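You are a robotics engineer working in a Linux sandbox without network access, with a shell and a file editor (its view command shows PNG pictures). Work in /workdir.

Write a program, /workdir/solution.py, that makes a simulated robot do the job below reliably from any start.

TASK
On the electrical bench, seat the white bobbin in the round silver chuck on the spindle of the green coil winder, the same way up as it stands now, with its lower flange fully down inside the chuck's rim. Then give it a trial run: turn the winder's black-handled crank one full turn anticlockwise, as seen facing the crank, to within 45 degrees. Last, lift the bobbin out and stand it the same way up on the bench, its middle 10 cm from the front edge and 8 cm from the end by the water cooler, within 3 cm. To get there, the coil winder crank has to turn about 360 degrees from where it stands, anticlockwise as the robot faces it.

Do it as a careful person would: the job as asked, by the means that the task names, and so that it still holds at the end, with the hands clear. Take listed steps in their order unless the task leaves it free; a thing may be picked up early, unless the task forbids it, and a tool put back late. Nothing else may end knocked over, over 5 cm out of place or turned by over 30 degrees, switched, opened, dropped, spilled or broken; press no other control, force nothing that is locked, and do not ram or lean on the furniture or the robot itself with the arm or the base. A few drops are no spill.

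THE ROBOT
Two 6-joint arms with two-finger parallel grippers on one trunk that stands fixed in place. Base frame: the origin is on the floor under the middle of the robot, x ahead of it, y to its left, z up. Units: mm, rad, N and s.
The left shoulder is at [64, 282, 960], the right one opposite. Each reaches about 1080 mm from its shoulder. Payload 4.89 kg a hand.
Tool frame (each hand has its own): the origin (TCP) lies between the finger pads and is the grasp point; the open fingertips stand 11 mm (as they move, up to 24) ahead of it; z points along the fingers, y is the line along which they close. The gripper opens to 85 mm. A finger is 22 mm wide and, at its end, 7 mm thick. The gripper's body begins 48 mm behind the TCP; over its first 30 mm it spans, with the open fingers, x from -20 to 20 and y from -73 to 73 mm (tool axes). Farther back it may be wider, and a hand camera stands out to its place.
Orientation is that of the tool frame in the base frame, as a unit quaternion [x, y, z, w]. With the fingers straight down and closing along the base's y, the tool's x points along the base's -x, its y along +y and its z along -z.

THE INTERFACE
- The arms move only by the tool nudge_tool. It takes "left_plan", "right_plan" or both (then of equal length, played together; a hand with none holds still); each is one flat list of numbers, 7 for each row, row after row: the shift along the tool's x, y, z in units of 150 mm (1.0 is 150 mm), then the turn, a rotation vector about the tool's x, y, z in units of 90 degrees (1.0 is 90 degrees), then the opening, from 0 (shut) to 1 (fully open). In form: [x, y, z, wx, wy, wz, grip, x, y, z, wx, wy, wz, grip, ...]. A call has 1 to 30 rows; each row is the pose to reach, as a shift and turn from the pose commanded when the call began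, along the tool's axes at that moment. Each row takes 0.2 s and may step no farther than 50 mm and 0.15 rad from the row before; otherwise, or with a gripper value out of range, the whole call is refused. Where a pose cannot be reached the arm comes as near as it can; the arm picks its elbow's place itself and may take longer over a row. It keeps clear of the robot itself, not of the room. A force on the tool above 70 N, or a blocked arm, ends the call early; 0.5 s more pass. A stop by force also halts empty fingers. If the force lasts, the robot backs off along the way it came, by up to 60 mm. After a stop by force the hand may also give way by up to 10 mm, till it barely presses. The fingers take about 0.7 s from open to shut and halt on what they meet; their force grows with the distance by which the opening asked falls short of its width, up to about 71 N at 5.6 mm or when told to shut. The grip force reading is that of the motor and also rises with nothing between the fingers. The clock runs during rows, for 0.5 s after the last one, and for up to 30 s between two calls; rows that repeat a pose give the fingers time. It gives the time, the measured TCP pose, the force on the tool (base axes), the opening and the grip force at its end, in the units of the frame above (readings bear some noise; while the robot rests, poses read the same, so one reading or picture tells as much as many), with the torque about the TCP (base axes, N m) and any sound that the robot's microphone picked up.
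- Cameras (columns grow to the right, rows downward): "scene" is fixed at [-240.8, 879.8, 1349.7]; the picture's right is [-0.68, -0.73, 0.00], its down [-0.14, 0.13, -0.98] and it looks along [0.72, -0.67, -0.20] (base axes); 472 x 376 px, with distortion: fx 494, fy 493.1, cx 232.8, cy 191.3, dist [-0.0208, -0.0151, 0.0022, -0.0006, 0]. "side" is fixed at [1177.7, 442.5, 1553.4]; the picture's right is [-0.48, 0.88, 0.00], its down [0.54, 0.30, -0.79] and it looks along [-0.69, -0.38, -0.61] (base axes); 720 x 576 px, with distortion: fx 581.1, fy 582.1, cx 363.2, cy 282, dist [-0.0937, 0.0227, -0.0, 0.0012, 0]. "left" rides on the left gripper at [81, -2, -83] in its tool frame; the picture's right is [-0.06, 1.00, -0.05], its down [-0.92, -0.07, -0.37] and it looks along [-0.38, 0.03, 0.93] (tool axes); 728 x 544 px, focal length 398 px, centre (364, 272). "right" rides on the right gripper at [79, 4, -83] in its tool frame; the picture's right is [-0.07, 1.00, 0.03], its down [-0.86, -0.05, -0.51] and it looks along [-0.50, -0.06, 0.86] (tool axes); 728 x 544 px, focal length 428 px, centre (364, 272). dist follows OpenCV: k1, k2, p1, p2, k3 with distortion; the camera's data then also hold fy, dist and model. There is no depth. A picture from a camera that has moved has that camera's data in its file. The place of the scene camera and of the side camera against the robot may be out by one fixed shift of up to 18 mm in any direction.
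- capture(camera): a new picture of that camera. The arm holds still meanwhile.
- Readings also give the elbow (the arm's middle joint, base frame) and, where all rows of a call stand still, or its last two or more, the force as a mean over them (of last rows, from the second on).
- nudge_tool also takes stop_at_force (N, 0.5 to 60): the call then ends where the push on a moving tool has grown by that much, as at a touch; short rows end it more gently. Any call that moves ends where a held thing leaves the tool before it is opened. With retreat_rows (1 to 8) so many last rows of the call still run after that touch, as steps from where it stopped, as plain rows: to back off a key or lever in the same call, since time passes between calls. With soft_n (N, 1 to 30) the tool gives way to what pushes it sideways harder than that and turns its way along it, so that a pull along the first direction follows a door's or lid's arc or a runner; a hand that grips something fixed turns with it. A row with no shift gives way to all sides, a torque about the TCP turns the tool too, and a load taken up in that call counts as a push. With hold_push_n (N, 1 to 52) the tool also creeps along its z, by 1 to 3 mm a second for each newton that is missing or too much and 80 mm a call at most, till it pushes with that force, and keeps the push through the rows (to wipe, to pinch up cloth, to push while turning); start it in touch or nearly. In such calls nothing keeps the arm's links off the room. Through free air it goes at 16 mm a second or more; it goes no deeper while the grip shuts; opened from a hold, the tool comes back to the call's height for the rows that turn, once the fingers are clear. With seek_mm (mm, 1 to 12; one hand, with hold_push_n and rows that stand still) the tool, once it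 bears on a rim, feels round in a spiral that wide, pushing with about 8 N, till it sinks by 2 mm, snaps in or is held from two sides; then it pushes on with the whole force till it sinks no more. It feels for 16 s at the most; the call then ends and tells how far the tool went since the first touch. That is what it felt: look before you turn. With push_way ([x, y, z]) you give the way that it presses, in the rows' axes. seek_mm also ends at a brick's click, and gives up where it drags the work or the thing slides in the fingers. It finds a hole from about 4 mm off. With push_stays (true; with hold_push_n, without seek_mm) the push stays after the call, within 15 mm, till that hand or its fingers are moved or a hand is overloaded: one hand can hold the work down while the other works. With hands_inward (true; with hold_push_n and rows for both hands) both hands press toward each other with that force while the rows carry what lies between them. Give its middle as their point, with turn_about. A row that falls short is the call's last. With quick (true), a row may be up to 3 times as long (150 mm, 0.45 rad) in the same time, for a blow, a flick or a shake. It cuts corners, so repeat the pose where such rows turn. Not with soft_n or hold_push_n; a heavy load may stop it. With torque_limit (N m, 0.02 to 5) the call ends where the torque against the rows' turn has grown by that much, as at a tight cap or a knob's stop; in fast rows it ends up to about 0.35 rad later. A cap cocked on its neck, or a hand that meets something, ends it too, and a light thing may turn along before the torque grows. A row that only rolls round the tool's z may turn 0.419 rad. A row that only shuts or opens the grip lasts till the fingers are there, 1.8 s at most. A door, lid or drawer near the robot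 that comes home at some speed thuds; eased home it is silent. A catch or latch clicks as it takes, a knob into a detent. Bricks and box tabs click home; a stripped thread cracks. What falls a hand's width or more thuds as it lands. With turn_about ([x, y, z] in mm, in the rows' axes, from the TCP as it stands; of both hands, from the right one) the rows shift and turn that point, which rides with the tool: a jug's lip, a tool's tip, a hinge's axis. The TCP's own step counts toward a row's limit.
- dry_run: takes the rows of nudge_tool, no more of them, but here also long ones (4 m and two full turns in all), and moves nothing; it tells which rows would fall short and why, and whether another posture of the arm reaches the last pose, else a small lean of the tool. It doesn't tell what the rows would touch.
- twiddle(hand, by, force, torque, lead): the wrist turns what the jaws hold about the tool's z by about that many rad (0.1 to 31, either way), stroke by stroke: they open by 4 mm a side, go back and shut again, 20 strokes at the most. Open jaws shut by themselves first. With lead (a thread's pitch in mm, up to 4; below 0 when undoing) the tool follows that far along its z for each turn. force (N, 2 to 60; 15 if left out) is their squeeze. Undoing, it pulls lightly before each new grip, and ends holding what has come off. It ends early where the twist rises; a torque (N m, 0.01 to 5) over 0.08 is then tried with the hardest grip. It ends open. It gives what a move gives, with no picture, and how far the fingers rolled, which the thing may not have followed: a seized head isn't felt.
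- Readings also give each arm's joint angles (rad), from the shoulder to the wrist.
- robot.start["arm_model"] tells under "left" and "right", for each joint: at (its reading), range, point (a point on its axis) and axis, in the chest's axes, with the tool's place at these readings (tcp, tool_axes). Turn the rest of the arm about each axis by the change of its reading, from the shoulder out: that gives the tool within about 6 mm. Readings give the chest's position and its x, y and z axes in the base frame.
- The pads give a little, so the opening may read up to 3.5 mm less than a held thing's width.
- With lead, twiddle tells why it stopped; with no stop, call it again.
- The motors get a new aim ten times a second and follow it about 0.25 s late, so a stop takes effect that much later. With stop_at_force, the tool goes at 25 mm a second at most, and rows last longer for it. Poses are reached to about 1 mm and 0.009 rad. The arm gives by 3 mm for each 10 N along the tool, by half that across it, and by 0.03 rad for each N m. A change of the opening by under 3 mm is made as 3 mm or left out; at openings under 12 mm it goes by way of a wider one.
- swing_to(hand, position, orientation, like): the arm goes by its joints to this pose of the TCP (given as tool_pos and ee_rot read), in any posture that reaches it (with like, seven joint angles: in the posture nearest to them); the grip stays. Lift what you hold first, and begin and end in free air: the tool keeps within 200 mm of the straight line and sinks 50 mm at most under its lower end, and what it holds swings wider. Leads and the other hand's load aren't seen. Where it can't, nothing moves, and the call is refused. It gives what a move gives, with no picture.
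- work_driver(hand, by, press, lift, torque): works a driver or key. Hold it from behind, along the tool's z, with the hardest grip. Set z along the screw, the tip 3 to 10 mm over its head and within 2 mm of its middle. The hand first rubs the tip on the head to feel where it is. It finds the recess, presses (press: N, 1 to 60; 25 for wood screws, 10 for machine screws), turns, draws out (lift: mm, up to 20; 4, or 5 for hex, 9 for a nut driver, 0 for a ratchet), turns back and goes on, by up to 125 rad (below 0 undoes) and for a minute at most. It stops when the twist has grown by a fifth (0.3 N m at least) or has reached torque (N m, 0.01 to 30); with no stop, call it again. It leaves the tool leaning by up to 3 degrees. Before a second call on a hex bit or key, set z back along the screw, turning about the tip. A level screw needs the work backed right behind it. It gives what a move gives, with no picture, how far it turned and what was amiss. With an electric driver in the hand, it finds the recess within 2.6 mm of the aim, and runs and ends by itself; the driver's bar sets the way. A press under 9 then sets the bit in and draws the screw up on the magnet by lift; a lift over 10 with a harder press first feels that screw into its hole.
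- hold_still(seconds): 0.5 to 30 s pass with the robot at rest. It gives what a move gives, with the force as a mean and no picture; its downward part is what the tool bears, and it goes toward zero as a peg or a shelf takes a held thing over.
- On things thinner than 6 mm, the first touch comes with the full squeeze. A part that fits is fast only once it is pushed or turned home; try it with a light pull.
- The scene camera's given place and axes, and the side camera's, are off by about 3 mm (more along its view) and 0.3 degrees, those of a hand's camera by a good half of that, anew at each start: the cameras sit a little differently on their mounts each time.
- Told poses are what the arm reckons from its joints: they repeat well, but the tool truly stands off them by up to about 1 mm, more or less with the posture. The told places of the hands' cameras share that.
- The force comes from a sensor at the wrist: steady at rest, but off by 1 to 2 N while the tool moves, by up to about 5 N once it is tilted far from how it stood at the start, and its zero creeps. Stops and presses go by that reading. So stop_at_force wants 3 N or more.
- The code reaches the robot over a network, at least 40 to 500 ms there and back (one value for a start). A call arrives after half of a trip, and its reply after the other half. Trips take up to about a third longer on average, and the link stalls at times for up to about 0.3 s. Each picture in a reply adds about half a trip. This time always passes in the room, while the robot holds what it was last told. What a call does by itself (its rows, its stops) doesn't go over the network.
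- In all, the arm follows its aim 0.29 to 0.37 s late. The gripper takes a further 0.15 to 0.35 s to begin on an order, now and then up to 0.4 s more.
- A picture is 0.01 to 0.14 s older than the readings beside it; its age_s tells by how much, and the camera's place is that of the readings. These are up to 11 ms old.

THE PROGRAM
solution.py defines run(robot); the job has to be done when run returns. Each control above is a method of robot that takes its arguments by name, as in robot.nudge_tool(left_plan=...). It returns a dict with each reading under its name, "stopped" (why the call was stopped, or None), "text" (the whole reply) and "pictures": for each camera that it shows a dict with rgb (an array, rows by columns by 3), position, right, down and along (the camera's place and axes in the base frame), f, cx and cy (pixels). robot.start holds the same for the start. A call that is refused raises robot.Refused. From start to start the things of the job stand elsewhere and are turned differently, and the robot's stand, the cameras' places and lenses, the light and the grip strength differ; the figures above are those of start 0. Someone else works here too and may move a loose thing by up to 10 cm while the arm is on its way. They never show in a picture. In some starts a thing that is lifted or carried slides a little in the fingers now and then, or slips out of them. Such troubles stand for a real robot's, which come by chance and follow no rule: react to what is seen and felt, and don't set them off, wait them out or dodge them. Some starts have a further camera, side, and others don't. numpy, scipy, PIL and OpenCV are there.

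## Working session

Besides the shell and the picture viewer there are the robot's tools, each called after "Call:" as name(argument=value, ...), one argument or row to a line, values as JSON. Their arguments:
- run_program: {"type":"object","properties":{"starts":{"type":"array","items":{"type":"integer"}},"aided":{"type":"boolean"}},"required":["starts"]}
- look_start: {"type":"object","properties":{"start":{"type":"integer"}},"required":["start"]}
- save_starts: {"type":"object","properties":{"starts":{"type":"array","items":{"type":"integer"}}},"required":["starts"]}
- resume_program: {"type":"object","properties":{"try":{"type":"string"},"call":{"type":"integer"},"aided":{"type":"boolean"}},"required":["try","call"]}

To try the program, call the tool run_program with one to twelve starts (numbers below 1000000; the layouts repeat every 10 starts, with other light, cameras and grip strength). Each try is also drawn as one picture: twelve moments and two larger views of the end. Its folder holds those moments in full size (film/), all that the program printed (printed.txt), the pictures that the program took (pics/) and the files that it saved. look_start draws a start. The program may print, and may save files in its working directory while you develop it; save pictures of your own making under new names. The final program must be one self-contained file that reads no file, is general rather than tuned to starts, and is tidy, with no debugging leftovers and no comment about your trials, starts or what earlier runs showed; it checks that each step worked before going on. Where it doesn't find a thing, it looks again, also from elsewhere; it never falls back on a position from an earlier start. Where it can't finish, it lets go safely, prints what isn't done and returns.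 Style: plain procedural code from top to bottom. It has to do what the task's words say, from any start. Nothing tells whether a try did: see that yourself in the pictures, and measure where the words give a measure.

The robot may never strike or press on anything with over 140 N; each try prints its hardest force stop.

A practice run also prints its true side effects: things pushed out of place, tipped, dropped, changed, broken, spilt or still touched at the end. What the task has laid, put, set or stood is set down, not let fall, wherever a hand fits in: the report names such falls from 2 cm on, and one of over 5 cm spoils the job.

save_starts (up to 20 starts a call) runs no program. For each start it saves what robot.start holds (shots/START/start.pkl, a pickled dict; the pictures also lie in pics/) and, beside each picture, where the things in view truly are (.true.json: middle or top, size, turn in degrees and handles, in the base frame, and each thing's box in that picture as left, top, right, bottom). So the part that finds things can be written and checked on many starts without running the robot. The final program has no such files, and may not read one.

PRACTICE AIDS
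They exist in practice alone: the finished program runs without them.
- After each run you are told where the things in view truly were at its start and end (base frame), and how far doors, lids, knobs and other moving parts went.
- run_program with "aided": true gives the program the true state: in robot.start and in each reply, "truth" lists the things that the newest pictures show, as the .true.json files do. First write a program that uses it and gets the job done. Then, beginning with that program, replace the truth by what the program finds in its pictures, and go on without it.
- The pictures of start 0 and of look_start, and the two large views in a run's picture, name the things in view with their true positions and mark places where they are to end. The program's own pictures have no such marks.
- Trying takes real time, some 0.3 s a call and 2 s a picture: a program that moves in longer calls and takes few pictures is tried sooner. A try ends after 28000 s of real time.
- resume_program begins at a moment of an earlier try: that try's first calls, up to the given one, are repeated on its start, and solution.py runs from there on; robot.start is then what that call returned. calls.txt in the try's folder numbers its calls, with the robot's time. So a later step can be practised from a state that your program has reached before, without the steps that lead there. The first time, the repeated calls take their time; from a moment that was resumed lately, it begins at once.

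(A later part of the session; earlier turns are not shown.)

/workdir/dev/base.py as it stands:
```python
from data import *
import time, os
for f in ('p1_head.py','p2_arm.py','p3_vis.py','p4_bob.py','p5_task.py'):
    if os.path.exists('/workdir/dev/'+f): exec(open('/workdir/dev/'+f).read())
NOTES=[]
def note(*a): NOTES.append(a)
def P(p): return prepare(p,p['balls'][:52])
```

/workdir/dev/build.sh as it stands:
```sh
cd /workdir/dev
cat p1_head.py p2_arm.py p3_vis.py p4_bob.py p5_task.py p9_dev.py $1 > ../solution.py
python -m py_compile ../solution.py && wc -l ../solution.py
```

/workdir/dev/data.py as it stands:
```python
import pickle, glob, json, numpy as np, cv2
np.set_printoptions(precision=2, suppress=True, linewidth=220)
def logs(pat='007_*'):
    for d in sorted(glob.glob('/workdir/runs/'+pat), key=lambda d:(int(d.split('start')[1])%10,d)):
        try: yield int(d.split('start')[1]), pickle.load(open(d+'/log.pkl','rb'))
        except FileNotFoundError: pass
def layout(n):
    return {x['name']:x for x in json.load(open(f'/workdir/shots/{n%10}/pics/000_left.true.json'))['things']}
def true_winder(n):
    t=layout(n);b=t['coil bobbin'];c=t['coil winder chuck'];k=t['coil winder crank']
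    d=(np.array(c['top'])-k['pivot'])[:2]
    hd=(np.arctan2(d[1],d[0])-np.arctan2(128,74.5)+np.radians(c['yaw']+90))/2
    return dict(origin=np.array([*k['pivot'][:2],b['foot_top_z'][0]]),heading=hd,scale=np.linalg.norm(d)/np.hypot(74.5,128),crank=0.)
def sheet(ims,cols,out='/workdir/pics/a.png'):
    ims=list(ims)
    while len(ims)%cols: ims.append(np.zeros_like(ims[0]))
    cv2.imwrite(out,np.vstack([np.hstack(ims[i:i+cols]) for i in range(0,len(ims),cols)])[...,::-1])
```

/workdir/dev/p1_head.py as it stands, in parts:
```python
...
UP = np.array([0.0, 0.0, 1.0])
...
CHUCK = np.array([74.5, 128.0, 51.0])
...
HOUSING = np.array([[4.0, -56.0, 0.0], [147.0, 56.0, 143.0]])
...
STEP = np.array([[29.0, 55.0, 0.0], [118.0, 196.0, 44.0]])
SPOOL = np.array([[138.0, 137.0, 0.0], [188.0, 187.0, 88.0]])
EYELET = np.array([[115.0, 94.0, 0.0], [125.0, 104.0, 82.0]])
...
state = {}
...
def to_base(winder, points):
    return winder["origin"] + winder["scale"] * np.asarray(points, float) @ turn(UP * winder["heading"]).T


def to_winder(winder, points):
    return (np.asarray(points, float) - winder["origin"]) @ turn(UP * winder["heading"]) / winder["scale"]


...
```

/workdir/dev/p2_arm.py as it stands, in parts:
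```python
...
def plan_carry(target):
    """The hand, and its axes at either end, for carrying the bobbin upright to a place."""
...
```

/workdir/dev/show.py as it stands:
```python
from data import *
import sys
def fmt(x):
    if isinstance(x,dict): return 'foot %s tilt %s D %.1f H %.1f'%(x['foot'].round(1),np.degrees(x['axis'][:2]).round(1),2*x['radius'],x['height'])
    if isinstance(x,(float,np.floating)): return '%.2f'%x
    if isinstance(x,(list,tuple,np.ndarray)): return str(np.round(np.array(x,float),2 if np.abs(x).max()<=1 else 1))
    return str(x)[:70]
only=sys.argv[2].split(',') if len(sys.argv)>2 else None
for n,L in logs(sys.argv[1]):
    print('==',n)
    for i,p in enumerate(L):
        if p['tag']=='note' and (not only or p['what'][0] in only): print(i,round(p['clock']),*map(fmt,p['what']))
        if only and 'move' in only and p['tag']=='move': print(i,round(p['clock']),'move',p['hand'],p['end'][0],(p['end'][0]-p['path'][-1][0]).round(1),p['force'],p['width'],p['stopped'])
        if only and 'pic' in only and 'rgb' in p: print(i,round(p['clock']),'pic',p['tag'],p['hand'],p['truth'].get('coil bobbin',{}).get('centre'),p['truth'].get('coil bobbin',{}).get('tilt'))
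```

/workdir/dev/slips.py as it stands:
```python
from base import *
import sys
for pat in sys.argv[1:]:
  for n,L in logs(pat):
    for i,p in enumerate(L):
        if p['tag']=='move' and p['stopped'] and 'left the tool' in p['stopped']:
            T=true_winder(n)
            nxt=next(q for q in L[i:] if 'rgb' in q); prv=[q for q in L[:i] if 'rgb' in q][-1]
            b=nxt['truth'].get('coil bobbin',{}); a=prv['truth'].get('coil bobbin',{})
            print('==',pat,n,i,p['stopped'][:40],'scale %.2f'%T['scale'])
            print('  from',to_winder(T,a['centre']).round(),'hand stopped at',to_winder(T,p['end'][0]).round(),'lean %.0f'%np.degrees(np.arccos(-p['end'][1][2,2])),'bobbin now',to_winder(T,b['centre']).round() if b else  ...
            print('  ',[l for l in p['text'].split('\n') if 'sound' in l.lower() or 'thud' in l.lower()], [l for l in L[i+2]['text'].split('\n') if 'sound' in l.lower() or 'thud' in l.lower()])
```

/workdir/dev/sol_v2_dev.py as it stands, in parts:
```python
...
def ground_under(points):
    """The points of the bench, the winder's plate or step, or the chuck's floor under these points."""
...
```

```bash
cd /workdir/dev; python - <<'E'
from base import *
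import re
for pat in ('012*','013*','015*'):
  for n,L in logs(pat):
    b=layout(n)['coil bobbin']
    D=[2*p['what'][1]['radius'] for p in L if p['tag']=='note' and p['what'][0]=='confirm'][0]
    g=[p['what'][1:] for p in L if p['tag']=='note' and p['what'][0]=='grip']
    c=[(L[i-1]['width'],re.search(L[i-1]['hand']+r'_gripper_force: (\S+)',L[i-1]['text']).group(1)) for i,p in enumerate(L) if p['tag']=='note' and p['what'][0]=='carry']
    s=[(i,p['what'][3].round(0)) for i,p in enumerate(L) if p['tag']=='note' and p['what'][0]=='held' and np.linalg.norm(p['what'][3])>3]
    print(n,b.get('size'),'%.1f'%D,g,c,s)
for n,L in logs('015_start130'): print(L[101]['text']); print(L[103]['text'])
E
```

```text
20 [58.0, 58.0, 45.0] 58.0 [(57.4, 77.5), (55.9, 60.6)] [(57.0, '73.0'), (55.5, '57.6')] []
21 [51.0, 51.0, 41.0] 50.6 [(48.8, 42.2), (49.5, 37.5)] [(48.8, '42.3'), (49.5, '37.8')] []
22 [58.0, 58.0, 45.0] 57.6 [(56.0, 30.1), (56.0, 30.2)] [(56.0, '29.9'), (55.6, '29.1')] []
23 [50.0, 50.0, 38.0] 50.2 [(49.6, 43.3), (48.8, 43.6)] [(49.6, '44.1'), (48.8, '43.5')] []
24 [52.0, 52.0, 40.0] 51.5 [(50.5, 18.3), (51.2, 19.8)] [(50.5, '18.5'), (51.2, '19.9')] []
25 [58.0, 58.0, 44.0] 58.1 [(57.3, 93.5), (56.8, 91.3), (56.8, 93.4)] [(46.1, '0.1'), (56.8, '90.3'), (56.8, '93.5')] [(141, array([-3.,  1.,  1.]))]
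26 [51.0, 51.0, 41.0] 51.0 [(50.4, 63.9), (50.4, 64.2)] [(50.4, '63.7'), (50.4, '64.0')] [(34, array([3., 2., 0.])), (108, array([-2.,  2.,  1.]))]
27 [53.0, 53.0, 42.0] 52.8 [(52.5, 70.6), (52.5, 70.6)] [(52.5, '70.4'), (52.5, '70.4')] []
28 [56.0, 56.0, 46.0] 55.5 [(53.7, 33.7), (55.2, 32.4)] [(53.7, '32.8'), (55.2, '33.2')] [(34, array([-3., -3.,  0.])), (108, array([-2., -3.,  1.]))]
29 [56.0, 56.0, 43.0] 56.0 [(54.5, 42.4), (54.5, 37.8)] [(54.5, '42.2'), (54.0, '35.7')] [(133, array([-10.,   1., -14.])), (136, array([-11.,   1., -14.]))]
110 [58.0, 58.0, 45.0] 58.0 [(57.1, 56.2), (57.1, 58.5)] [(57.1, '56.7'), (57.1, '58.0')] []
111 [51.0, 51.0, 41.0] 50.6 [(48.8, 83.5), (50.2, 79.8)] [(48.8, '83.4'), (50.2, '79.6')] []
121 [51.0, 51.0, 41.0] 50.5 [(48.7, 84.5), (49.3, 79.5)] [(48.7, '85.0'), (49.3, '81.7')] []
112 [58.0, 58.0, 45.0] 57.6 [(56.0, 43.6), (56.8, 49.3)] [(56.0, '43.9'), (56.8, '49.2')] []
113 [50.0, 50.0, 38.0] 50.0 [(50.0, 66.9), (49.7, 68.4)] [(49.3, '63.0'), (49.7, '68.5')] []
123 [50.0, 50.0, 38.0] 50.3 [(49.6, 55.9), (49.3, 55.3)] [(48.7, '49.5'), (49.3, '55.3')] []
114 [52.0, 52.0, 40.0] 51.5 [(50.7, 72.4), (49.6, 72.2)] [(50.7, '72.7'), (49.6, '72.2')] []
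115 [58.0, 58.0, 44.0] 58.3 [(57.2, 30.1), (57.6, 25.7)] [(57.2, '30.2'), (57.6, '26.1')] []
116 [51.0, 51.0, 41.0] 50.9 [(50.4, 55.3), (50.4, 55.8)] [(50.4, '55.4'), (50.4, '55.5')] []
117 [53.0, 53.0, 42.0] 53.1 [(52.4, 44.1), (52.4, 40.2)] [(52.4, '44.3'), (52.4, '39.8')] []
118 [56.0, 56.0, 46.0] 55.3 [(54.1, 71.9), (53.8, 71.6)] [(54.1, '71.6'), (53.8, '71.7')] []
119 [56.0, 56.0, 43.0] 56.0 [(54.4, 65.9), (55.2, 81.8)] [(53.6, '60.8'), (55.2, '82.2')] []
130 [58.0, 58.0, 45.0] 58.0 [(57.7, 70.7), (57.0, 70.4)] [(57.7, '70.9'), (45.5, '0.0')] []
131 [51.0, 51.0, 41.0] 50.4 [(48.7, 58.0), (50.0, 48.1)] [(48.7, '57.3'), (50.0, '47.7')] []
132 [58.0, 58.0, 45.0] 57.8 [(55.4, 19.4), (57.1, 24.1)] [(55.4, '19.6'), (56.1, '22.6')] [(104, array([  7.,  -1., -22.]))]
133 [50.0, 50.0, 38.0] 50.0 [(49.6, 22.2), (48.8, 20.8)] [(49.6, '22.7'), (48.8, '20.7')] []
143 [50.0, 50.0, 38.0] 50.0 [(50.0, 45.3), (48.2, 45.1)] [(49.0, '40.9'), (48.2, '46.0')] [(104, array([ -4.,  -1., -20.]))]
134 [52.0, 52.0, 40.0] 54.3 [(52.9, 28.5), (53.2, 31.3), (52.1, 26.4)] [(52.9, '27.5'), (42.4, '0.4'), (52.1, '26.0')] []
135 [58.0, 58.0, 44.0] 58.0 [(57.1, 31.2), (56.8, 31.5)] [(57.1, '31.4'), (56.8, '31.4')] []
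136 [51.0, 51.0, 41.0] 51.1 [(50.4, 22.0), (49.9, 20.9)] [(49.9, '20.5'), (49.1, '21.9')] [(104, array([ -2.,  -1., -15.]))]
137 [53.0, 53.0, 42.0] 53.0 [(52.4, 32.1), (51.3, 22.8)] [(52.4, '33.0'), (50.8, '23.1')] [(104, array([ 2., -1., -4.]))]
147 [53.0, 53.0, 42.0] 52.8 [(50.7, 78.7), (50.7, 62.8)] [(50.7, '78.8'), (50.7, '62.4')] []
138 [56.0, 56.0, 46.0] 55.4 [(54.0, 48.7), (55.2, 41.8)] [(53.1, '46.3'), (55.2, '42.2')] []
139 [56.0, 56.0, 43.0] 55.7 [(54.7, 78.3), (53.6, 62.0)] [(54.7, '78.7'), (53.6, '61.4')] []
clock: 149.3
left_tool_pos: [671.8, 141.6, 972.8]
left_ee_rot: [0.398, 0.909, -0.051, 0.111]
left_ft_force: [-0.6, 0.2, -1.2]
left_moment: [-0.04, -0.09, 0.01]
left_gripper_width: 45.5
left_gripper_force: 0.0
left_joint angles: [0.171, 0.367, 0.0, 1.648, 2.206, 1.419, -0.639]
left_elbow: [209.0, 386.8, 1357.1]
right_tool_pos: [369.7, -399.8, 1284.7]
right_ee_rot: [0.0, 1.0, -0.001, -0.001]
right_ft_force: [-0.4, 0.3, 0.3]
right_moment: [-0.03, -0.05, -0.02]
right_gripper_width: 85.0
right_gripper_force: 0.0
right_joint angles: [-0.379, -0.408, 0.0, 1.511, 1.101, 1.573, -0.379]
right_elbow: [-95.0, -351.1, 1350.0]
left joints allow a turn about the tool's z of: [2.269, -3.665]
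chest position: [-0.1, -0.2, 960.0]
chest axes: [[1.0, 0.0, 0.0], [0.0, 1.0, 0.0], [0.0, 0.0, 1.0]]
stopped in row 14 (left hand): the held thing left the tool; the commanded pose is now the measured one
clock: 153.2
left_tool_pos: [666.4, 147.6, 1041.9]
left_ee_rot: [0.398, 0.909, -0.051, 0.111]
left_ft_force: [-0.3, 1.2, -1.0]
left_mean force: [-0.68, 0.78, -0.95]
left_moment: [-0.18, -0.06, -0.04]
left_gripper_width: 76.6
left_gripper_force: 0.0
left_joint angles: [0.162, 0.291, 0.0, 1.562, 2.044, 1.417, -0.648]
left_elbow: [180.2, 393.0, 1367.0]
right_tool_pos: [369.7, -399.8, 1284.7]
right_ee_rot: [0.0, 1.0, -0.001, -0.001]
right_ft_force: [-0.4, 0.4, 0.1]
right_mean force: [-0.4, 0.27, 0.16]
right_moment: [-0.05, -0.05, -0.01]
right_gripper_width: 85.0
right_gripper_force: 0.1
right_joint angles: [-0.379, -0.41, 0.0, 1.511, 1.101, 1.573, -0.379]
right_elbow: [-95.0, -351.1, 1350.0]
left joints allow a turn about the tool's z of: [2.269, -3.665]
chest position: [-0.0, -0.2, 960.0]
chest axes: [[1.0, 0.0, 0.0], [0.0, 1.0, 0.0], [0.0, 0.0, 1.0]]
```

```bash
cd /workdir/dev; python - <<'E'
from base import *
import re
for pat in ('015_start134','013_start114','015_start132','015_start130'):
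  for n,L in logs(pat):
    print(n,[p['truth']['coil bobbin'] for p in L if 'rgb' in p and 'coil bobbin' in p['truth']][0])
    print([(L[i-1]['width'],re.search(L[i-1]['hand']+r'_gripper_force: (\S+)',L[i-1]['text']).group(1)) for i,p in enumerate(L) if p['tag']=='note' and p['what'][0]=='push'][:4])
E
python show.py 015_start134 confirm,still,held,grip,carry,down,seated,stood,bobbin,winder,chuck
```

```text
134 {'name': 'coil bobbin', 'centre': [682.0, 184.0, 830.0], 'size': [54.0, 54.0, 42.0], 'yaw': 106.0, 'tilt': 0, 'foot_top_z': [809.0, 851.0]}
[(20.5, '39.7'), (20.5, '39.6'), (20.5, '39.2'), (20.8, '40.1')]
114 {'name': 'coil bobbin', 'centre': [682.0, 184.0, 829.0], 'size': [52.0, 52.0, 40.0], 'yaw': 106.0, 'tilt': 0, 'foot_top_z': [809.0, 849.0]}
[(20.4, '73.8'), (20.4, '74.0'), (20.4, '73.6'), (20.4, '72.9')]
132 {'name': 'coil bobbin', 'centre': [691.0, 143.0, 918.0], 'size': [58.0, 58.0, 45.0], 'yaw': 74.0, 'tilt': 0, 'foot_top_z': [896.0, 941.0]}
[(22.4, '24.4'), (22.4, '24.2'), (22.4, '24.3'), (22.4, '24.9')]
130 {'name': 'coil bobbin', 'centre': [783.0, 302.0, 929.0], 'size': [58.0, 58.0, 45.0], 'yaw': -149.0, 'tilt': 0, 'foot_top_z': [907.0, 952.0]}
[(22.8, '71.4'), (22.8, '71.3'), (22.8, '72.1'), (22.8, '71.5')]
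== 134
4 5 winder [762.6 -16.5 811.    0.    0.9] 0.80 0.84
7 5 bobbin foot [683.2 183.2 812.1] tilt [ 1.9 -0.4] D 54.3 H 39.1 [0.46 0.97 0.53 0.39 0.22]
15 20 chuck [827.4  99.7 863.5  34.2] [-0.89  0.13  0.68  0.28] 0.97
20 25 bobbin foot [681.5 182.9 814.4] tilt [0.2 0.1] D 54.1 H 39.1 [0.67 0.96 0.28 0.27 0.  ]
21 25 confirm foot [681.7 182.9 814. ] tilt [-0.1  0. ] D 54.3 H 39.2 0.98 [-1.5 -0.3  2. ]
24 28 still foot [681.8 182.8 813.8] tilt [ 0.2 -0. ] D 54.3 H 39.3 0.97 [ 0.12 -0.12 -0.25]
27 31 still foot [681.5 183.  814. ] tilt [-0.1  0.1] D 54.3 H 39.4 0.89 [-0.16  0.07 -0.06]
28 33 grip 52.90 28.50
30 38 carry None
32 38 held foot [825.4  98.5 905.6] tilt [-0.  -0.4] D 54.3 H 40.4 1.00 [-1.5 -0.  -0.3]
35 41 held foot [827.7 100.  871.7] tilt [-0.3  0. ] D 54.3 H 40.2 0.98 [-0.52 -0.08 -0.27]
37 44 down stopped in row 11 (left hand): the force on the tool changed by as muc [-0.4 -0.2  2.3] [-0.4  0.4  0.6]
43 53 bobbin foot [828.7  98.5 858.3] tilt [0.2 0.4] D 54.8 H 39.3 [0.98 0.96 0.28 0.   0.17]
44 53 confirm foot [827.3  99.9 860.9] tilt [-0.3 -0.6] D 54.3 H 39.2 0.95 [-0.1  0.1  3.3]
45 53 seated [-0.1  0.1  3.3] 0.68
92 157 bobbin foot [828.4  98.7 858.5] tilt [0.1 0.3] D 54.8 H 39.3 [0.94 0.94 0.27 0.3  0.29]
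93 157 confirm foot [827.1  99.5 860.5] tilt [-0.   0.3] D 54.3 H 39.2 0.97 [-0.2  -0.38 -0.42]
96 160 still foot [827.4  99.2 860.3] tilt [-0.1  0.3] D 54.3 H 39.1 0.89 [ 0.36 -0.34 -0.22]
99 163 still foot [827.1  99.6 860.1] tilt [-0.2  0.5] D 54.3 H 39.6 0.70 [ 0.02  0.07 -0.35]
100 166 grip 53.20 31.30
102 173 carry stopped in row 28 (left hand): the held thing left the tool; the comma
105 177 bobbin foot [651.8   1.  812.4] tilt [0.3 0.1] D 54.7 H 39.4 [0. 1. 0. 0. 0.]
111 189 bobbin foot [651.7   2.3 810.5] tilt [0.5 0.3] D 53.6 H 39.1 [0.29 1.   0.22 0.16 0.47]
112 189 confirm foot [652.4   2.8 809.4] tilt [0.4 0.2] D 54.2 H 39.1 1.00 [ 0.6  1.8 -3. ]
115 192 still foot [652.6   2.9 808.7] tilt [0.5 0.2] D 54.3 H 39.6 1.00 [ 0.2   0.11 -0.7 ]
118 195 still foot [653.    3.2 809. ] tilt [ 0.5 -0.2] D 54.3 H 39.7 0.76 [ 0.57  0.4  -0.4 ]
119 198 grip 52.10 26.40
121 202 carry None
123 202 held foot [ 687.5 -109.2  837.4] tilt [-0.9 -0.7] D 54.3 H 40.9 0.95 [ 0.6 -0.9 -1.2]
126 204 held foot [ 688.2 -108.9  825.2] tilt [-0.1 -0.1] D 54.3 H 41.0 0.95 [0.17 0.04 0.25]
128 208 down stopped in row 14 (right hand): the force on the tool changed by as mu [-0.5  0.2 -3.3] [ 0.  -0.8  2.8]
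134 216 bobbin foot [ 685.5 -109.1  810.5] tilt [0.5 0.2] D 53.7 H 39.0 [0. 1. 0. 0. 0.]
135 216 confirm foot [ 686.4 -108.7  809.4] tilt [0.1 0.2] D 54.2 H 39.1 1.00 [-0.8  0.1 -2.1]
136 216 stood [-0.8  0.1 -2.1] 0.25
```

```bash
cd /workdir/dev; cat > x1.py <<'E'

SQUEEZE = 1.0
def holding(hand):
    return abs(state[hand + "_gripper_width"] - (2 * state["radius"] - 1)) < 4.5 and state[hand + "_gripper_force"] > 2
E
sh build.sh x1.py
```

```text
1119 ../solution.py
```

Call:
run_program(
  starts=[130,132,25,143],
  aided=true,
)

```text
start 130: the program ran to its end; ended at 158 s after 133 calls; force stops 0; side effects: none; picture: runs/016_start130/film.png
truly, at the start (base frame, mm): coil bobbin middle [783.0, 302.0, 929.0], turned -149.0 degrees; coil winder chuck top [814.0, 151.0, 958.0], turned -86.0 degrees; coil winder crank middle [720.0, 16.0, 1028.0], turned to -0.0 degrees (shut 0.0, open 360.0); cartridge fuse middle [683.0, 373.0, 944.0], turned -60.0 degrees; cartridge fuse middle [663.0, 467.0, 944.0], turned -86.0 degrees; cartridge fuse middle [659.0, 522.0, 944.0], turned -86.0 degrees; coil winder zero button middle [801.0, 22.0, 1058.0], slid to -0.0 (shut 0.0, open 4.0); cartridge fuse middle [655.0, 577.0, 944.0], turned -86.0 degrees
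truly, at the end (base frame, mm): coil bobbin middle [773.0, 297.0, 929.0], turned -147.0 degrees; coil winder chuck top [814.0, 151.0, 958.0], turned -86.0 degrees; coil winder crank middle [720.0, 16.0, 1028.0], turned to -0.0 degrees (shut 0.0, open 360.0)
truly, parts that move: coil winder crank turns from 0 (shut) to 360 (open) degrees: -0 at the start, -0 to -0 on the way, -0 at the end; coil winder zero button slides from 0 (shut) to 4 (open) mm: -0 at the start, -0 to -0 on the way, -0 at the end; coil winder spindle turns from 0 (shut) to 360 (open) degrees: -0 at the start, -0 to -0 on the way, -0 at the end; coil winder supply spool turns from 0 (shut) to 360 (open) degrees: 0 at the start, 0 to 0 on the way, 0 at the end; fuse tester test button slides from 0 (shut) to 4 (open) mm: -0 at the start, -0 to -0 on the way, -0 at the end; electrical bench pliers drawer slides from 0 (shut) to 348 (open) mm: 0 at the start, 0 to 0 on the way, 0 at the end; electrical bench bobbins drawer slides from 0 (shut) to 348 (open) mm: 0 at the start, 0 to 0 on the way, 0 at the end
Not done: seat the bobbin in the chuck; turn the crank; stand the bobbin on the bench. Reason: the bobbin would not go down into the chuck

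start 132: the program ran to its end; ended at 199 s after 133 calls; force stops 0; side effects: none; picture: runs/016_start132/film.png
truly, at the start (base frame, mm): coil bobbin middle [691.0, 143.0, 918.0], turned 74.0 degrees; coil winder chuck top [837.0, 83.0, 946.0], turned -89.0 degrees; coil winder crank middle [740.0, -45.0, 1014.0], turned to -0.0 degrees (shut 0.0, open 360.0); cartridge fuse middle [694.0, 298.0, 932.0], turned -64.0 degrees; coil winder zero button middle [819.0, -43.0, 1043.0], slid to -0.0 (shut 0.0, open 4.0); cartridge fuse middle [704.0, 396.0, 932.0], turned -89.0 degrees
truly, at the end (base frame, mm): coil bobbin middle [692.0, 140.0, 918.0], turned 74.0 degrees; coil winder chuck top [837.0, 83.0, 946.0], turned -89.0 degrees; coil winder crank middle [740.0, -45.0, 1014.0], turned to -0.0 degrees (shut 0.0, open 360.0)
truly, parts that move: coil winder crank turns from 0 (shut) to 360 (open) degrees: -0 at the start, -0 to -0 on the way, -0 at the end; coil winder zero button slides from 0 (shut) to 4 (open) mm: -0 at the start, -0 to -0 on the way, -0 at the end; coil winder spindle turns from 0 (shut) to 360 (open) degrees: -0 at the start, -0 to -0 on the way, -0 at the end; coil winder supply spool turns from 0 (shut) to 360 (open) degrees: 0 at the start, 0 to 0 on the way, 0 at the end; fuse tester test button slides from 0 (shut) to 4 (open) mm: -0 at the start, -0 to -0 on the way, -0 at the end; electrical bench pliers drawer slides from 0 (shut) to 340 (open) mm: 0 at the start, 0 to 0 on the way, 0 at the end; electrical bench bobbins drawer slides from 0 (shut) to 340 (open) mm: 0 at the start, 0 to 0 on the way, 0 at the end
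Not done: seat the bobbin in the chuck; turn the crank; stand the bobbin on the bench. Reason: the bobbin would not go down into the chuck

start 25: the program ran to its end; ended at 195 s after 133 calls; force stops 0; side effects: none; picture: runs/016_start25/film.png
truly, at the start (base frame, mm): coil bobbin middle [663.0, 110.0, 914.0], turned 94.0 degrees; coil winder chuck top [818.0, -51.0, 943.0], turned -95.0 degrees; coil winder crank middle [707.0, -168.0, 1011.0], turned to -0.0 degrees (shut 0.0, open 360.0); coil winder zero button middle [786.0, -174.0, 1040.0], slid to -0.0 (shut 0.0, open 4.0)
truly, at the end (base frame, mm): coil bobbin middle [663.0, 120.0, 914.0], turned 99.0 degrees; coil winder chuck top [818.0, -51.0, 943.0], turned -95.0 degrees; coil winder crank middle [707.0, -168.0, 1011.0], turned to -0.0 degrees (shut 0.0, open 360.0)
truly, parts that move: coil winder crank turns from 0 (shut) to 360 (open) degrees: -0 at the start, -0 to -0 on the way, -0 at the end; coil winder zero button slides from 0 (shut) to 4 (open) mm: -0 at the start, -0 to -0 on the way, -0 at the end; coil winder spindle turns from 0 (shut) to 360 (open) degrees: -0 at the start, -0 to -0 on the way, -0 at the end; coil winder supply spool turns from 0 (shut) to 360 (open) degrees: 0 at the start, 0 to 0 on the way, 0 at the end; fuse tester test button slides from 0 (shut) to 4 (open) mm: -0 at the start, -0 to -0 on the way, -0 at the end; electrical bench pliers drawer slides from 0 (shut) to 341 (open) mm: 0 at the start, 0 to 0 on the way, 0 at the end; electrical bench bobbins drawer slides from 0 (shut) to 341 (open) mm: 0 at the start, 0 to 0 on the way, 0 at the end
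Not done: seat the bobbin in the chuck; turn the crank; stand the bobbin on the bench. Reason: the bobbin would not go down into the chuck

start 143: the program ran to its end; ended at 381 s after 231 calls; force stops 0; side effects: none; picture: runs/016_start143/film.png
truly, at the start (base frame, mm): coil bobbin middle [746.0, 114.0, 806.0], turned 136.0 degrees; coil winder chuck top [950.0, 102.0, 832.0], turned -84.0 degrees; coil winder crank middle [873.0, -18.0, 893.0], turned to -0.0 degrees (shut 0.0, open 360.0); cartridge fuse middle [815.0, 323.0, 821.0], turned -84.0 degrees; cartridge fuse middle [810.0, 371.0, 821.0], turned -84.0 degrees; cartridge fuse middle [805.0, 419.0, 821.0], turned -84.0 degrees
truly, at the end (base frame, mm): coil bobbin middle [844.0, -96.0, 810.0], turned -179.0 degrees; coil winder chuck top [950.0, 102.0, 832.0], turned -84.0 degrees; coil winder crank middle [872.0, -17.0, 893.0], turned to 362.7 degrees (shut 0.0, open 360.0)
truly, parts that move: coil winder crank turns from 0 (shut) to 360 (open) degrees: -0 at the start, -0 to 362.7 on the way, 362.7 at the end; coil winder spindle turns from 0 (shut) to 360 (open) degrees: -0 at the start, -0 to 1450.8 on the way, 1450.8 at the end; coil winder supply spool turns from 0 (shut) to 360 (open) degrees: 0 at the start, 0 to 652.8 on the way, 652.8 at the end; coil winder zero button slides from 0 (shut) to 4 (open) mm: -0 at the start, -0 to -0 on the way, -0 at the end; fuse tester test button slides from 0 (shut) to 4 (open) mm: -0 at the start, -0 to -0 on the way, -0 at the end; electrical bench pliers drawer slides from 0 (shut) to 303 (open) mm: 48.1 at the start, 48.1 to 48.1 on the way, 48.1 at the end; electrical bench bobbins drawer slides from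 0 (shut) to 303 (open) mm: 0 at the start, 0 to 0 on the way, 0 at the end
Not done: stand the bobbin on the bench. Reason: the bobbin could not be stood in its place
```

```bash
cd /workdir/dev; python show.py '016*' grip,carry,held,down,stood,seated | cut -c1-150
```

```text
== 130
28 28 grip 57.70 0.50
51 48 grip 57.00 0.00
74 69 grip 57.00 0.10
97 89 grip 57.00 0.00
120 109 grip 57.70 0.00
143 128 grip 57.70 0.00
166 149 grip 57.70 0.10
== 132
28 33 grip 57.10 0.10
51 59 grip 57.10 0.00
74 85 grip 57.10 0.10
97 111 grip 57.10 0.20
120 136 grip 57.10 0.10
143 162 grip 57.10 0.00
166 188 grip 57.10 0.10
== 143
28 30 grip 50.00 1.50
51 53 grip 50.00 1.10
74 76 grip 50.00 0.00
97 99 grip 50.00 0.70
120 122 grip 50.00 2.30
122 128 carry None
124 128 held foot [945.3 102.7 882.6] tilt [-0.3  0.3] D 50.1 H 36.9 0.97 [-1.2 -0.8 -0.7]
127 131 held foot [947.7 102.7 847.6] tilt [-0.3  0.3] D 50.1 H 36.9 0.96 [ 0.28 -0.07 -0.17]
129 134 down stopped in row 11 (left hand): the force on the tool changed by as muc [0.3 0.3 1. ] [0.2 0.7 1.4]
137 142 seated [-0.3  0.2  2.5] 0.51
192 249 grip 49.70 2.10
194 259 carry None
196 259 held foot [ 833.  -108.3  817.1] tilt [-0.6  0.3] D 50.1 H 37.0 0.91 [-0.01 -0.8  -0.9 ]
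213 284 grip 49.30 0.00
229 301 grip 49.30 0.10
245 318 grip 49.30 0.00
261 336 grip 49.30 0.00
277 353 grip 49.30 0.10
293 371 grip 49.30 0.00
== 25
28 32 grip 57.30 0.40
51 57 grip 57.30 0.40
74 82 grip 57.30 0.20
97 108 grip 57.30 0.10
120 134 grip 57.30 0.10
143 160 grip 57.30 0.10
166 185 grip 57.30 0.40
```

```bash
cd /workdir/dev; sed -i 's/SQUEEZE = 1.0/SQUEEZE = 3.5/' x1.py; sh build.sh x1.py
```

```text
1119 ../solution.py
```

Call:
run_program(
  starts=[130,132,25,143],
  aided=true,
)

```text
start 130: the program ran to its end; ended at 176 s after 92 calls; force stops 0; side effects: none; picture: runs/017_start130/film.png
truly, at the start (base frame, mm): coil bobbin middle [783.0, 302.0, 929.0], turned -149.0 degrees; coil winder chuck top [814.0, 151.0, 958.0], turned -86.0 degrees; coil winder crank middle [720.0, 16.0, 1028.0], turned to -0.0 degrees (shut 0.0, open 360.0); cartridge fuse middle [683.0, 373.0, 944.0], turned -60.0 degrees; cartridge fuse middle [663.0, 467.0, 944.0], turned -86.0 degrees; cartridge fuse middle [659.0, 522.0, 944.0], turned -86.0 degrees; coil winder zero button middle [801.0, 22.0, 1058.0], slid to -0.0 (shut 0.0, open 4.0); cartridge fuse middle [655.0, 577.0, 944.0], turned -86.0 degrees
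truly, at the end (base frame, mm): coil bobbin middle [659.0, -102.0, 929.0], turned -153.0 degrees; coil winder chuck top [814.0, 151.0, 958.0], turned -86.0 degrees; coil winder crank middle [720.0, 16.0, 1028.0], turned to 359.9 degrees (shut 0.0, open 360.0)
truly, parts that move: coil winder crank turns from 0 (shut) to 360 (open) degrees: -0 at the start, -0 to 359.9 on the way, 359.9 at the end; coil winder zero button slides from 0 (shut) to 4 (open) mm: -0 at the start, -0 to -0 on the way, -0 at the end; coil winder spindle turns from 0 (shut) to 360 (open) degrees: -0 at the start, -0 to 1439.7 on the way, 1439.7 at the end; coil winder supply spool turns from 0 (shut) to 360 (open) degrees: 0 at the start, 0 to 715.6 on the way, 715.6 at the end; fuse tester test button slides from 0 (shut) to 4 (open) mm: -0 at the start, -0 to -0 on the way, -0 at the end; electrical bench pliers drawer slides from 0 (shut) to 348 (open) mm: 0 at the start, 0 to 0 on the way, 0 at the end; electrical bench bobbins drawer slides from 0 (shut) to 348 (open) mm: 0 at the start, 0 to 0 on the way, 0 at the end

start 132: the program ran to its end; ended at 197 s after 92 calls; force stops 0; side effects: none; picture: runs/017_start132/film.png
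truly, at the start (base frame, mm): coil bobbin middle [691.0, 143.0, 918.0], turned 74.0 degrees; coil winder chuck top [837.0, 83.0, 946.0], turned -89.0 degrees; coil winder crank middle [740.0, -45.0, 1014.0], turned to -0.0 degrees (shut 0.0, open 360.0); cartridge fuse middle [694.0, 298.0, 932.0], turned -64.0 degrees; coil winder zero button middle [819.0, -43.0, 1043.0], slid to -0.0 (shut 0.0, open 4.0); cartridge fuse middle [704.0, 396.0, 932.0], turned -89.0 degrees
truly, at the end (base frame, mm): coil bobbin middle [677.0, -154.0, 918.0], turned 76.0 degrees; coil winder chuck top [837.0, 83.0, 946.0], turned -89.0 degrees; coil winder crank middle [740.0, -45.0, 1014.0], turned to 359.6 degrees (shut 0.0, open 360.0)
truly, parts that move: coil winder crank turns from 0 (shut) to 360 (open) degrees: -0 at the start, -0 to 359.6 on the way, 359.6 at the end; coil winder zero button slides from 0 (shut) to 4 (open) mm: -0 at the start, -0 to -0 on the way, -0 at the end; coil winder spindle turns from 0 (shut) to 360 (open) degrees: -0 at the start, -0.1 to 1438.3 on the way, 1438.3 at the end; coil winder supply spool turns from 0 (shut) to 360 (open) degrees: 0 at the start, 0 to 582.6 on the way, 582.6 at the end; fuse tester test button slides from 0 (shut) to 4 (open) mm: -0 at the start, -0 to -0 on the way, -0 at the end; electrical bench pliers drawer slides from 0 (shut) to 340 (open) mm: 0 at the start, 0 to 0 on the way, 0 at the end; electrical bench bobbins drawer slides from 0 (shut) to 340 (open) mm: 0 at the start, 0 to 0 on the way, 0 at the end

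start 25: the program ran to its end; ended at 200 s after 93 calls; force stops 0; side effects: none; picture: runs/017_start25/film.png
truly, at the start (base frame, mm): coil bobbin middle [663.0, 110.0, 914.0], turned 94.0 degrees; coil winder chuck top [818.0, -51.0, 943.0], turned -95.0 degrees; coil winder crank middle [707.0, -168.0, 1011.0], turned to -0.0 degrees (shut 0.0, open 360.0); coil winder zero button middle [786.0, -174.0, 1040.0], slid to -0.0 (shut 0.0, open 4.0)
truly, at the end (base frame, mm): coil bobbin middle [642.0, -273.0, 914.0], turned 91.0 degrees; coil winder chuck top [818.0, -51.0, 943.0], turned -95.0 degrees; coil winder crank middle [707.0, -167.0, 1011.0], turned to 360.4 degrees (shut 0.0, open 360.0)
truly, parts that move: coil winder crank turns from 0 (shut) to 360 (open) degrees: -0 at the start, -0 to 360.4 on the way, 360.4 at the end; coil winder zero button slides from 0 (shut) to 4 (open) mm: -0 at the start, -0 to -0 on the way, -0 at the end; coil winder spindle turns from 0 (shut) to 360 (open) degrees: -0 at the start, -0 to 1441.7 on the way, 1441.7 at the end; coil winder supply spool turns from 0 (shut) to 360 (open) degrees: 0 at the start, 0 to 672.1 on the way, 672.1 at the end; fuse tester test button slides from 0 (shut) to 4 (open) mm: -0 at the start, -0 to -0 on the way, -0 at the end; electrical bench pliers drawer slides from 0 (shut) to 341 (open) mm: 0 at the start, 0 to 0 on the way, 0 at the end; electrical bench bobbins drawer slides from 0 (shut) to 341 (open) mm: 0 at the start, 0 to 0 on the way, 0 at the end

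start 143: the program ran to its end; ended at 70 s after 45 calls; force stops 0; side effects: none; picture: runs/017_start143/film.png
truly, at the start (base frame, mm): coil bobbin middle [746.0, 114.0, 806.0], turned 136.0 degrees; coil winder chuck top [950.0, 102.0, 832.0], turned -84.0 degrees; coil winder crank middle [873.0, -18.0, 893.0], turned to -0.0 degrees (shut 0.0, open 360.0); cartridge fuse middle [815.0, 323.0, 821.0], turned -84.0 degrees; cartridge fuse middle [810.0, 371.0, 821.0], turned -84.0 degrees; cartridge fuse middle [805.0, 419.0, 821.0], turned -84.0 degrees
truly, at the end (base frame, mm): coil bobbin middle [879.0, 56.0, 814.0], turned -89.0 degrees; coil winder chuck top [950.0, 102.0, 832.0], turned -84.0 degrees; coil winder crank middle [873.0, -18.0, 893.0], turned to -0.0 degrees (shut 0.0, open 360.0)
truly, parts that move: coil winder crank turns from 0 (shut) to 360 (open) degrees: -0 at the start, -0 to -0 on the way, -0 at the end; coil winder spindle turns from 0 (shut) to 360 (open) degrees: -0 at the start, -0 to -0 on the way, -0 at the end; coil winder supply spool turns from 0 (shut) to 360 (open) degrees: 0 at the start, 0 to 0 on the way, 0 at the end; coil winder zero button slides from 0 (shut) to 4 (open) mm: -0 at the start, -0 to -0 on the way, -0 at the end; fuse tester test button slides from 0 (shut) to 4 (open) mm: -0 at the start, -0 to -0 on the way, -0 at the end; electrical bench pliers drawer slides from 0 (shut) to 303 (open) mm: 48.1 at the start, 48.1 to 48.1 on the way, 48.1 at the end; electrical bench bobbins drawer slides from 0 (shut) to 303 (open) mm: 0 at the start, 0 to 0 on the way, 0 at the end
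Not done: seat the bobbin in the chuck; turn the crank; stand the bobbin on the bench. Reason: no hand can reach both the bobbin and the place where it has to go
```

```bash
cd /workdir/dev; python show.py '017*' grip,carry,held,stood,seated | cut -c1-150; python slips.py '017*'
```

```text
== 130
28 29 grip 57.70 15.80
30 33 carry None
32 33 held foot [811.9 149.8 985.6] tilt [-0.2  0.2] D 58.0 H 43.5 0.96 [-1.2 -1.4 -0.9]
35 35 held foot [811.7 150.9 973.5] tilt [0.3 0.1] D 58.0 H 43.6 0.94 [ 0.02  0.31 -0.2 ]
45 45 seated [-0.3  0.8  3.1] 0.75
100 146 grip 57.70 15.80
102 156 carry None
104 156 held foot [ 658.4 -103.4  927.5] tilt [-0.5  0.5] D 58.0 H 43.6 0.95 [-0.67 -0.91 -0.92]
107 158 held foot [ 658.1 -102.2  921.5] tilt [0.1 0.2] D 58.0 H 43.5 0.97 [-0.09  0.01  0.15]
117 169 stood [-0.5  0.1  4.4] 0.13
== 132
28 33 grip 55.40 24.10
30 38 carry None
32 38 held foot [836.6  82.4 991.3] tilt [-1.   0.6] D 57.6 H 43.0 0.98 [ 0.   0.2 -4.2]
35 41 held foot [836.3  82.4 956.5] tilt [0.1 0.3] D 57.6 H 43.1 1.00 [-0.2  -0.1  -0.21]
45 52 seated [ 0.7 -0.6  2.7] 0.22
100 166 grip 57.10 18.10
102 176 carry None
104 176 held foot [ 692.6 -155.5  895.4] tilt [-0.2  0.2] D 57.5 H 43.0 0.89 [ 15.8  -0.5 -18.2]
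107 178 held foot [ 678.5 -154.1  906.8] tilt [-0.4  0.2] D 57.6 H 43.2 0.93 [ 0.7  -0.45 -0.3 ]
117 190 stood [ 0.4 -0.4  3.1] 0.33
== 143
28 31 grip 50.00 17.20
30 34 carry stopped in row 14 (left hand): the held thing left the tool; the comma
53 56 grip 48.20 16.60
55 59 carry stopped in row 12 (left hand): the held thing left the tool; the comma
== 25
28 32 grip 57.30 19.20
30 38 carry None
32 38 held foot [818.5 -47.3 970.1] tilt [0.  0.1] D 58.0 H 42.0 0.95 [ 0.8  1.7 -0.4]
35 40 held foot [818.5 -50.2 958.8] tilt [-0.1  0.3] D 58.0 H 42.0 0.95 [ 0.14 -0.06  0.06]
45 51 seated [0.5 0.6 4.1] 0.26
101 171 grip 58.00 34.80
103 180 carry None
105 180 held foot [ 639.  -274.1  912.1] tilt [-2.1 -0.2] D 58.0 H 42.1 0.95 [-0.04 -0.8  -0.39]
108 182 held foot [ 638.4 -274.   905.3] tilt [-0.  -0.1] D 58.0 H 42.1 0.95 [-0.1   0.19 -0.  ]
118 194 stood [0.9 0.1 4.6] 0.24
== 017* 143 29 stopped in row 14 (left hand): the held  scale 0.87
  from [-157.  166.   22.] hand stopped at [-22. 131. 112.] lean 22 bobbin now [-40. 130.  31.] 0
   [] []
== 017* 143 54 stopped in row 12 (left hand): the held  scale 0.87
  from [-40. 130.  31.] hand stopped at [ 16. 131. 204.] lean 22 bobbin now [-11.  84.  31.] 0
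   ['heard: thud'] []
```

```bash
cd /workdir/dev; nproc; cat > cover.py <<'E'
from base import *
import sys, multiprocessing as mp
def one(arg):
    n,L=arg
    first=[p for p in L if 'rgb' in p and p['tag']=='pick_up'][0];state.update(first['st']);w=state['winder']
    b0=to_winder(w,state['bobbin']['foot']);r=state['radius']/w['scale'];rows=[]
    for x in range(200,-200,-25):
        row=''
        for y in range(400,-190,-25):
            p=np.array([x,y,0.])
            d=min(np.linalg.norm((p-np.clip(p,*B))[:2]) for B in (HOUSING,STEP,SPOOL,EYELET))
            f=ground_under(to_base(w,p))
            if d<r or state['clutter'].query(f[:2])[0]<r-8: row+='#';continue
            if x<state['corner'][0]+5 or y<state['corner'][1]+5: row+=' ';continue
            if x>0 and np.linalg.norm(p-b0)>115: row+=' ';continue
            state['bobbin']=dict(foot=f,axis=UP)
            try: h,a,b=plan_carry(to_base(w,CHUCK))[:3];row+=h[0] if np.linalg.norm(p-b0)>100 else h[0].upper()
            except RuntimeError: row+='!'
        rows.append(row)
    return n,rows
if __name__=='__main__':
    jobs=[(n,[{k:v for k,v in p.items()}|{'rgb':0} for p in L if 'rgb' in p]) for n,L in logs('015_start13*')]
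    with mp.Pool(4) as P_: R=P_.map(one,jobs)
    for k in (0,5):
        print('     '+''.join('%-26d'%n for n,_ in R[k:k+5]))
        for i,x in enumerate(range(200,-200,-25)): print('%4d '%x+''.join(r[i]+'| ' for _,r in R[k:k+5]))
E
time python cover.py
```

```text
2
     130                       131                       132                       133                       134                       
 200 #       ####            | #       ####            | #       ####            | ##      ####            | ##      ####            | 
 175 ##      ####  #####     | #       ####  #####     | #       ####  #####     | ##      ####  #####     | ##      ####  #####     | 
 150 ## l###l############    | #       ############    | #       ############    | ##      ############    | ##      ############    | 
 125 ##lL###L############    | #       ############    | #       ############    | ##      ############    | ##     #############    | 
 100 #lLLLLLL############    | #       ############    | #      #############    | ##      ############    | ##     #############    | 
  75  LLLLLLL############    |         ############    |        #############    |         ############    |        #############    | 
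  50  LLLLLLL############    |         ############    |        #############    |         ############    |        #############    | 
  25  LLLLLLL############    |        r############    |       l#############    |         ############    |       l#############    | 
   0 ##LLLLLLLlll!#######llll| llllllrRRLLl!#######rrrr| l##lllLL############rrrl| ###lllllllll!#######!!!l| ###lllLL############llll| 
 -25 ###LLLLLlllllll!!!llllll| ###llLRRRLRLlll!!!llrrrr| ####lLLLLLLLll#####lllll| ####lllllllllll!!!l!!!ll| ####LLLLLLLlll#####lllll| 
 -50 ###lllllllllllll!lllllll| ###llLLLLLLLllll!llrrrrr| ####lLLLLLLLLlll!lllllll| ####llllllllllll!lllllll| ####LLLLLLLlllll!lllllll| 
 -75 ###lllllllllllllllllllll| ###llLLLLLLLLllllllrrrrr| ###llLLLLLLLLlllllllllll| ###lllllLLLLllllllllllll| ####LLLLLLLLllllllllllll| 
-100 ###lllllllllllllllllllll| ###llLRRRRRRRllllllrrrrr| ###llLLLLLLLLlllllllllll| ###llllLLLLLLlllllllllll| ###lLLLLLLLLllllllllllll| 
-125 llllllllllllllllllllllll| lllllLRRRRRRrrllllrrrrrr| lllllLLLLLLLllllllllllll| llllllLLLLLLLLllllllllll| llllLLLLLLLlllllllllllll| 
-150 llllllllllllllllllllllll| llllllRRRRRRrrrrrrrrrrrr| llllllLLLLLlllllllllllll| llllllLLLLLLLLllllllllll| lllllLLLLLLlllllllllllll| 
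-175 llllllllllllllllllllllll| lllllllRRRrrrrrrrrrrrrrr| llllllllllllllllllllllll| llllllLLLLLLLLllllllllll| llllllLLLlllllllllllllll| 
     135                       136                       137                       138                       139                       
 200         ####            | ##      ####            | ##      ####            | #       ####            | #       ####            | 
 175         ####  #####     | ##      ####            | ##      ####  #####     | #       ####  #####     | ##      ####  #####     | 
 150 #       ############    | ##      ############    | ##      ############    | ##      ############    | ##      ############    | 
 125 #       ############    | ##      ############    | ##      ############    | ##      ############    | ##      ############    | 
 100 #      #############    | #       ############    | ##   ll#############    | #       ############    | #       ############    | 
  75        #############    |         ############    |    lLLL#############    |         ############    |         ############    | 
  50        #############    |         ############    |   lLLLL#############    |         ############    |         ############    | 
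  25        #############    |         ############    |  lLLLLLL############    |         ############    |         ############    | 
   0 ###lLLLl############rrrr| ###lllllllll!#######rrrl| ###LLLLLL###########llll| llllllllllll!#######rrrl| ##llllllllll!#######rrrr| 
 -25 ###LLLLLllllll#####rrrrr| ####lllllllllll!!!lrrrll| ####LLLLLLllll#####lllll| ###llllllllllll!!!lrllll| ###llllllllllll!!!rrrrrr| 
 -50 ###LLLLLLlllllll!rlrrrlr| ###lllllLLLLllll!lllllll| ####LLLLLlllllll!lllllll| ###lllllllllllll!lllllll| ###lllllllllllll!rrrrrrr| 
 -75 ###LLLLLLllllllllllrrrll| ###llllLLLLLLlllllllllll| ####LLLLLlllllllllllllll| ###LLLLLllllllllllllllll| ###lllllllllLLLLlllrrrll| 
-100 lLLLLLLLLlllllllllllllll| llllllLLLLLLLLllllllllll| ###lLLLLllllllllllllllll| llLLLLLLLlllllllllllllll| lllllllllllLLLLLLlllllll| 
-125 llLLLLLLLlllllllllllllll| llllllLLLLLLLLllllllllll| llllllllllllllllllllllll| llLLLLLLLLllllllllllllll| llllllllllLLLLLLLlllllll| 
-150 llLLLLLLLlllllllllllllll| llllllLLLLLLLLllllllllll| llllllllllllllllllllllll| llLLLLLLLLllllllllllllll| llllllllllLLLLLLLLllllll| 
-175 lllLLLLLllllllllllllllll| llllllLLLLLLLlllllllllll| llllllllllllllllllllllll| llLLLLLLLLllllllllllllll| llllllllllLLLLLLLLllllll| 
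real	3m35.379s
user	6m59.602s
sys	0m0.299s
```

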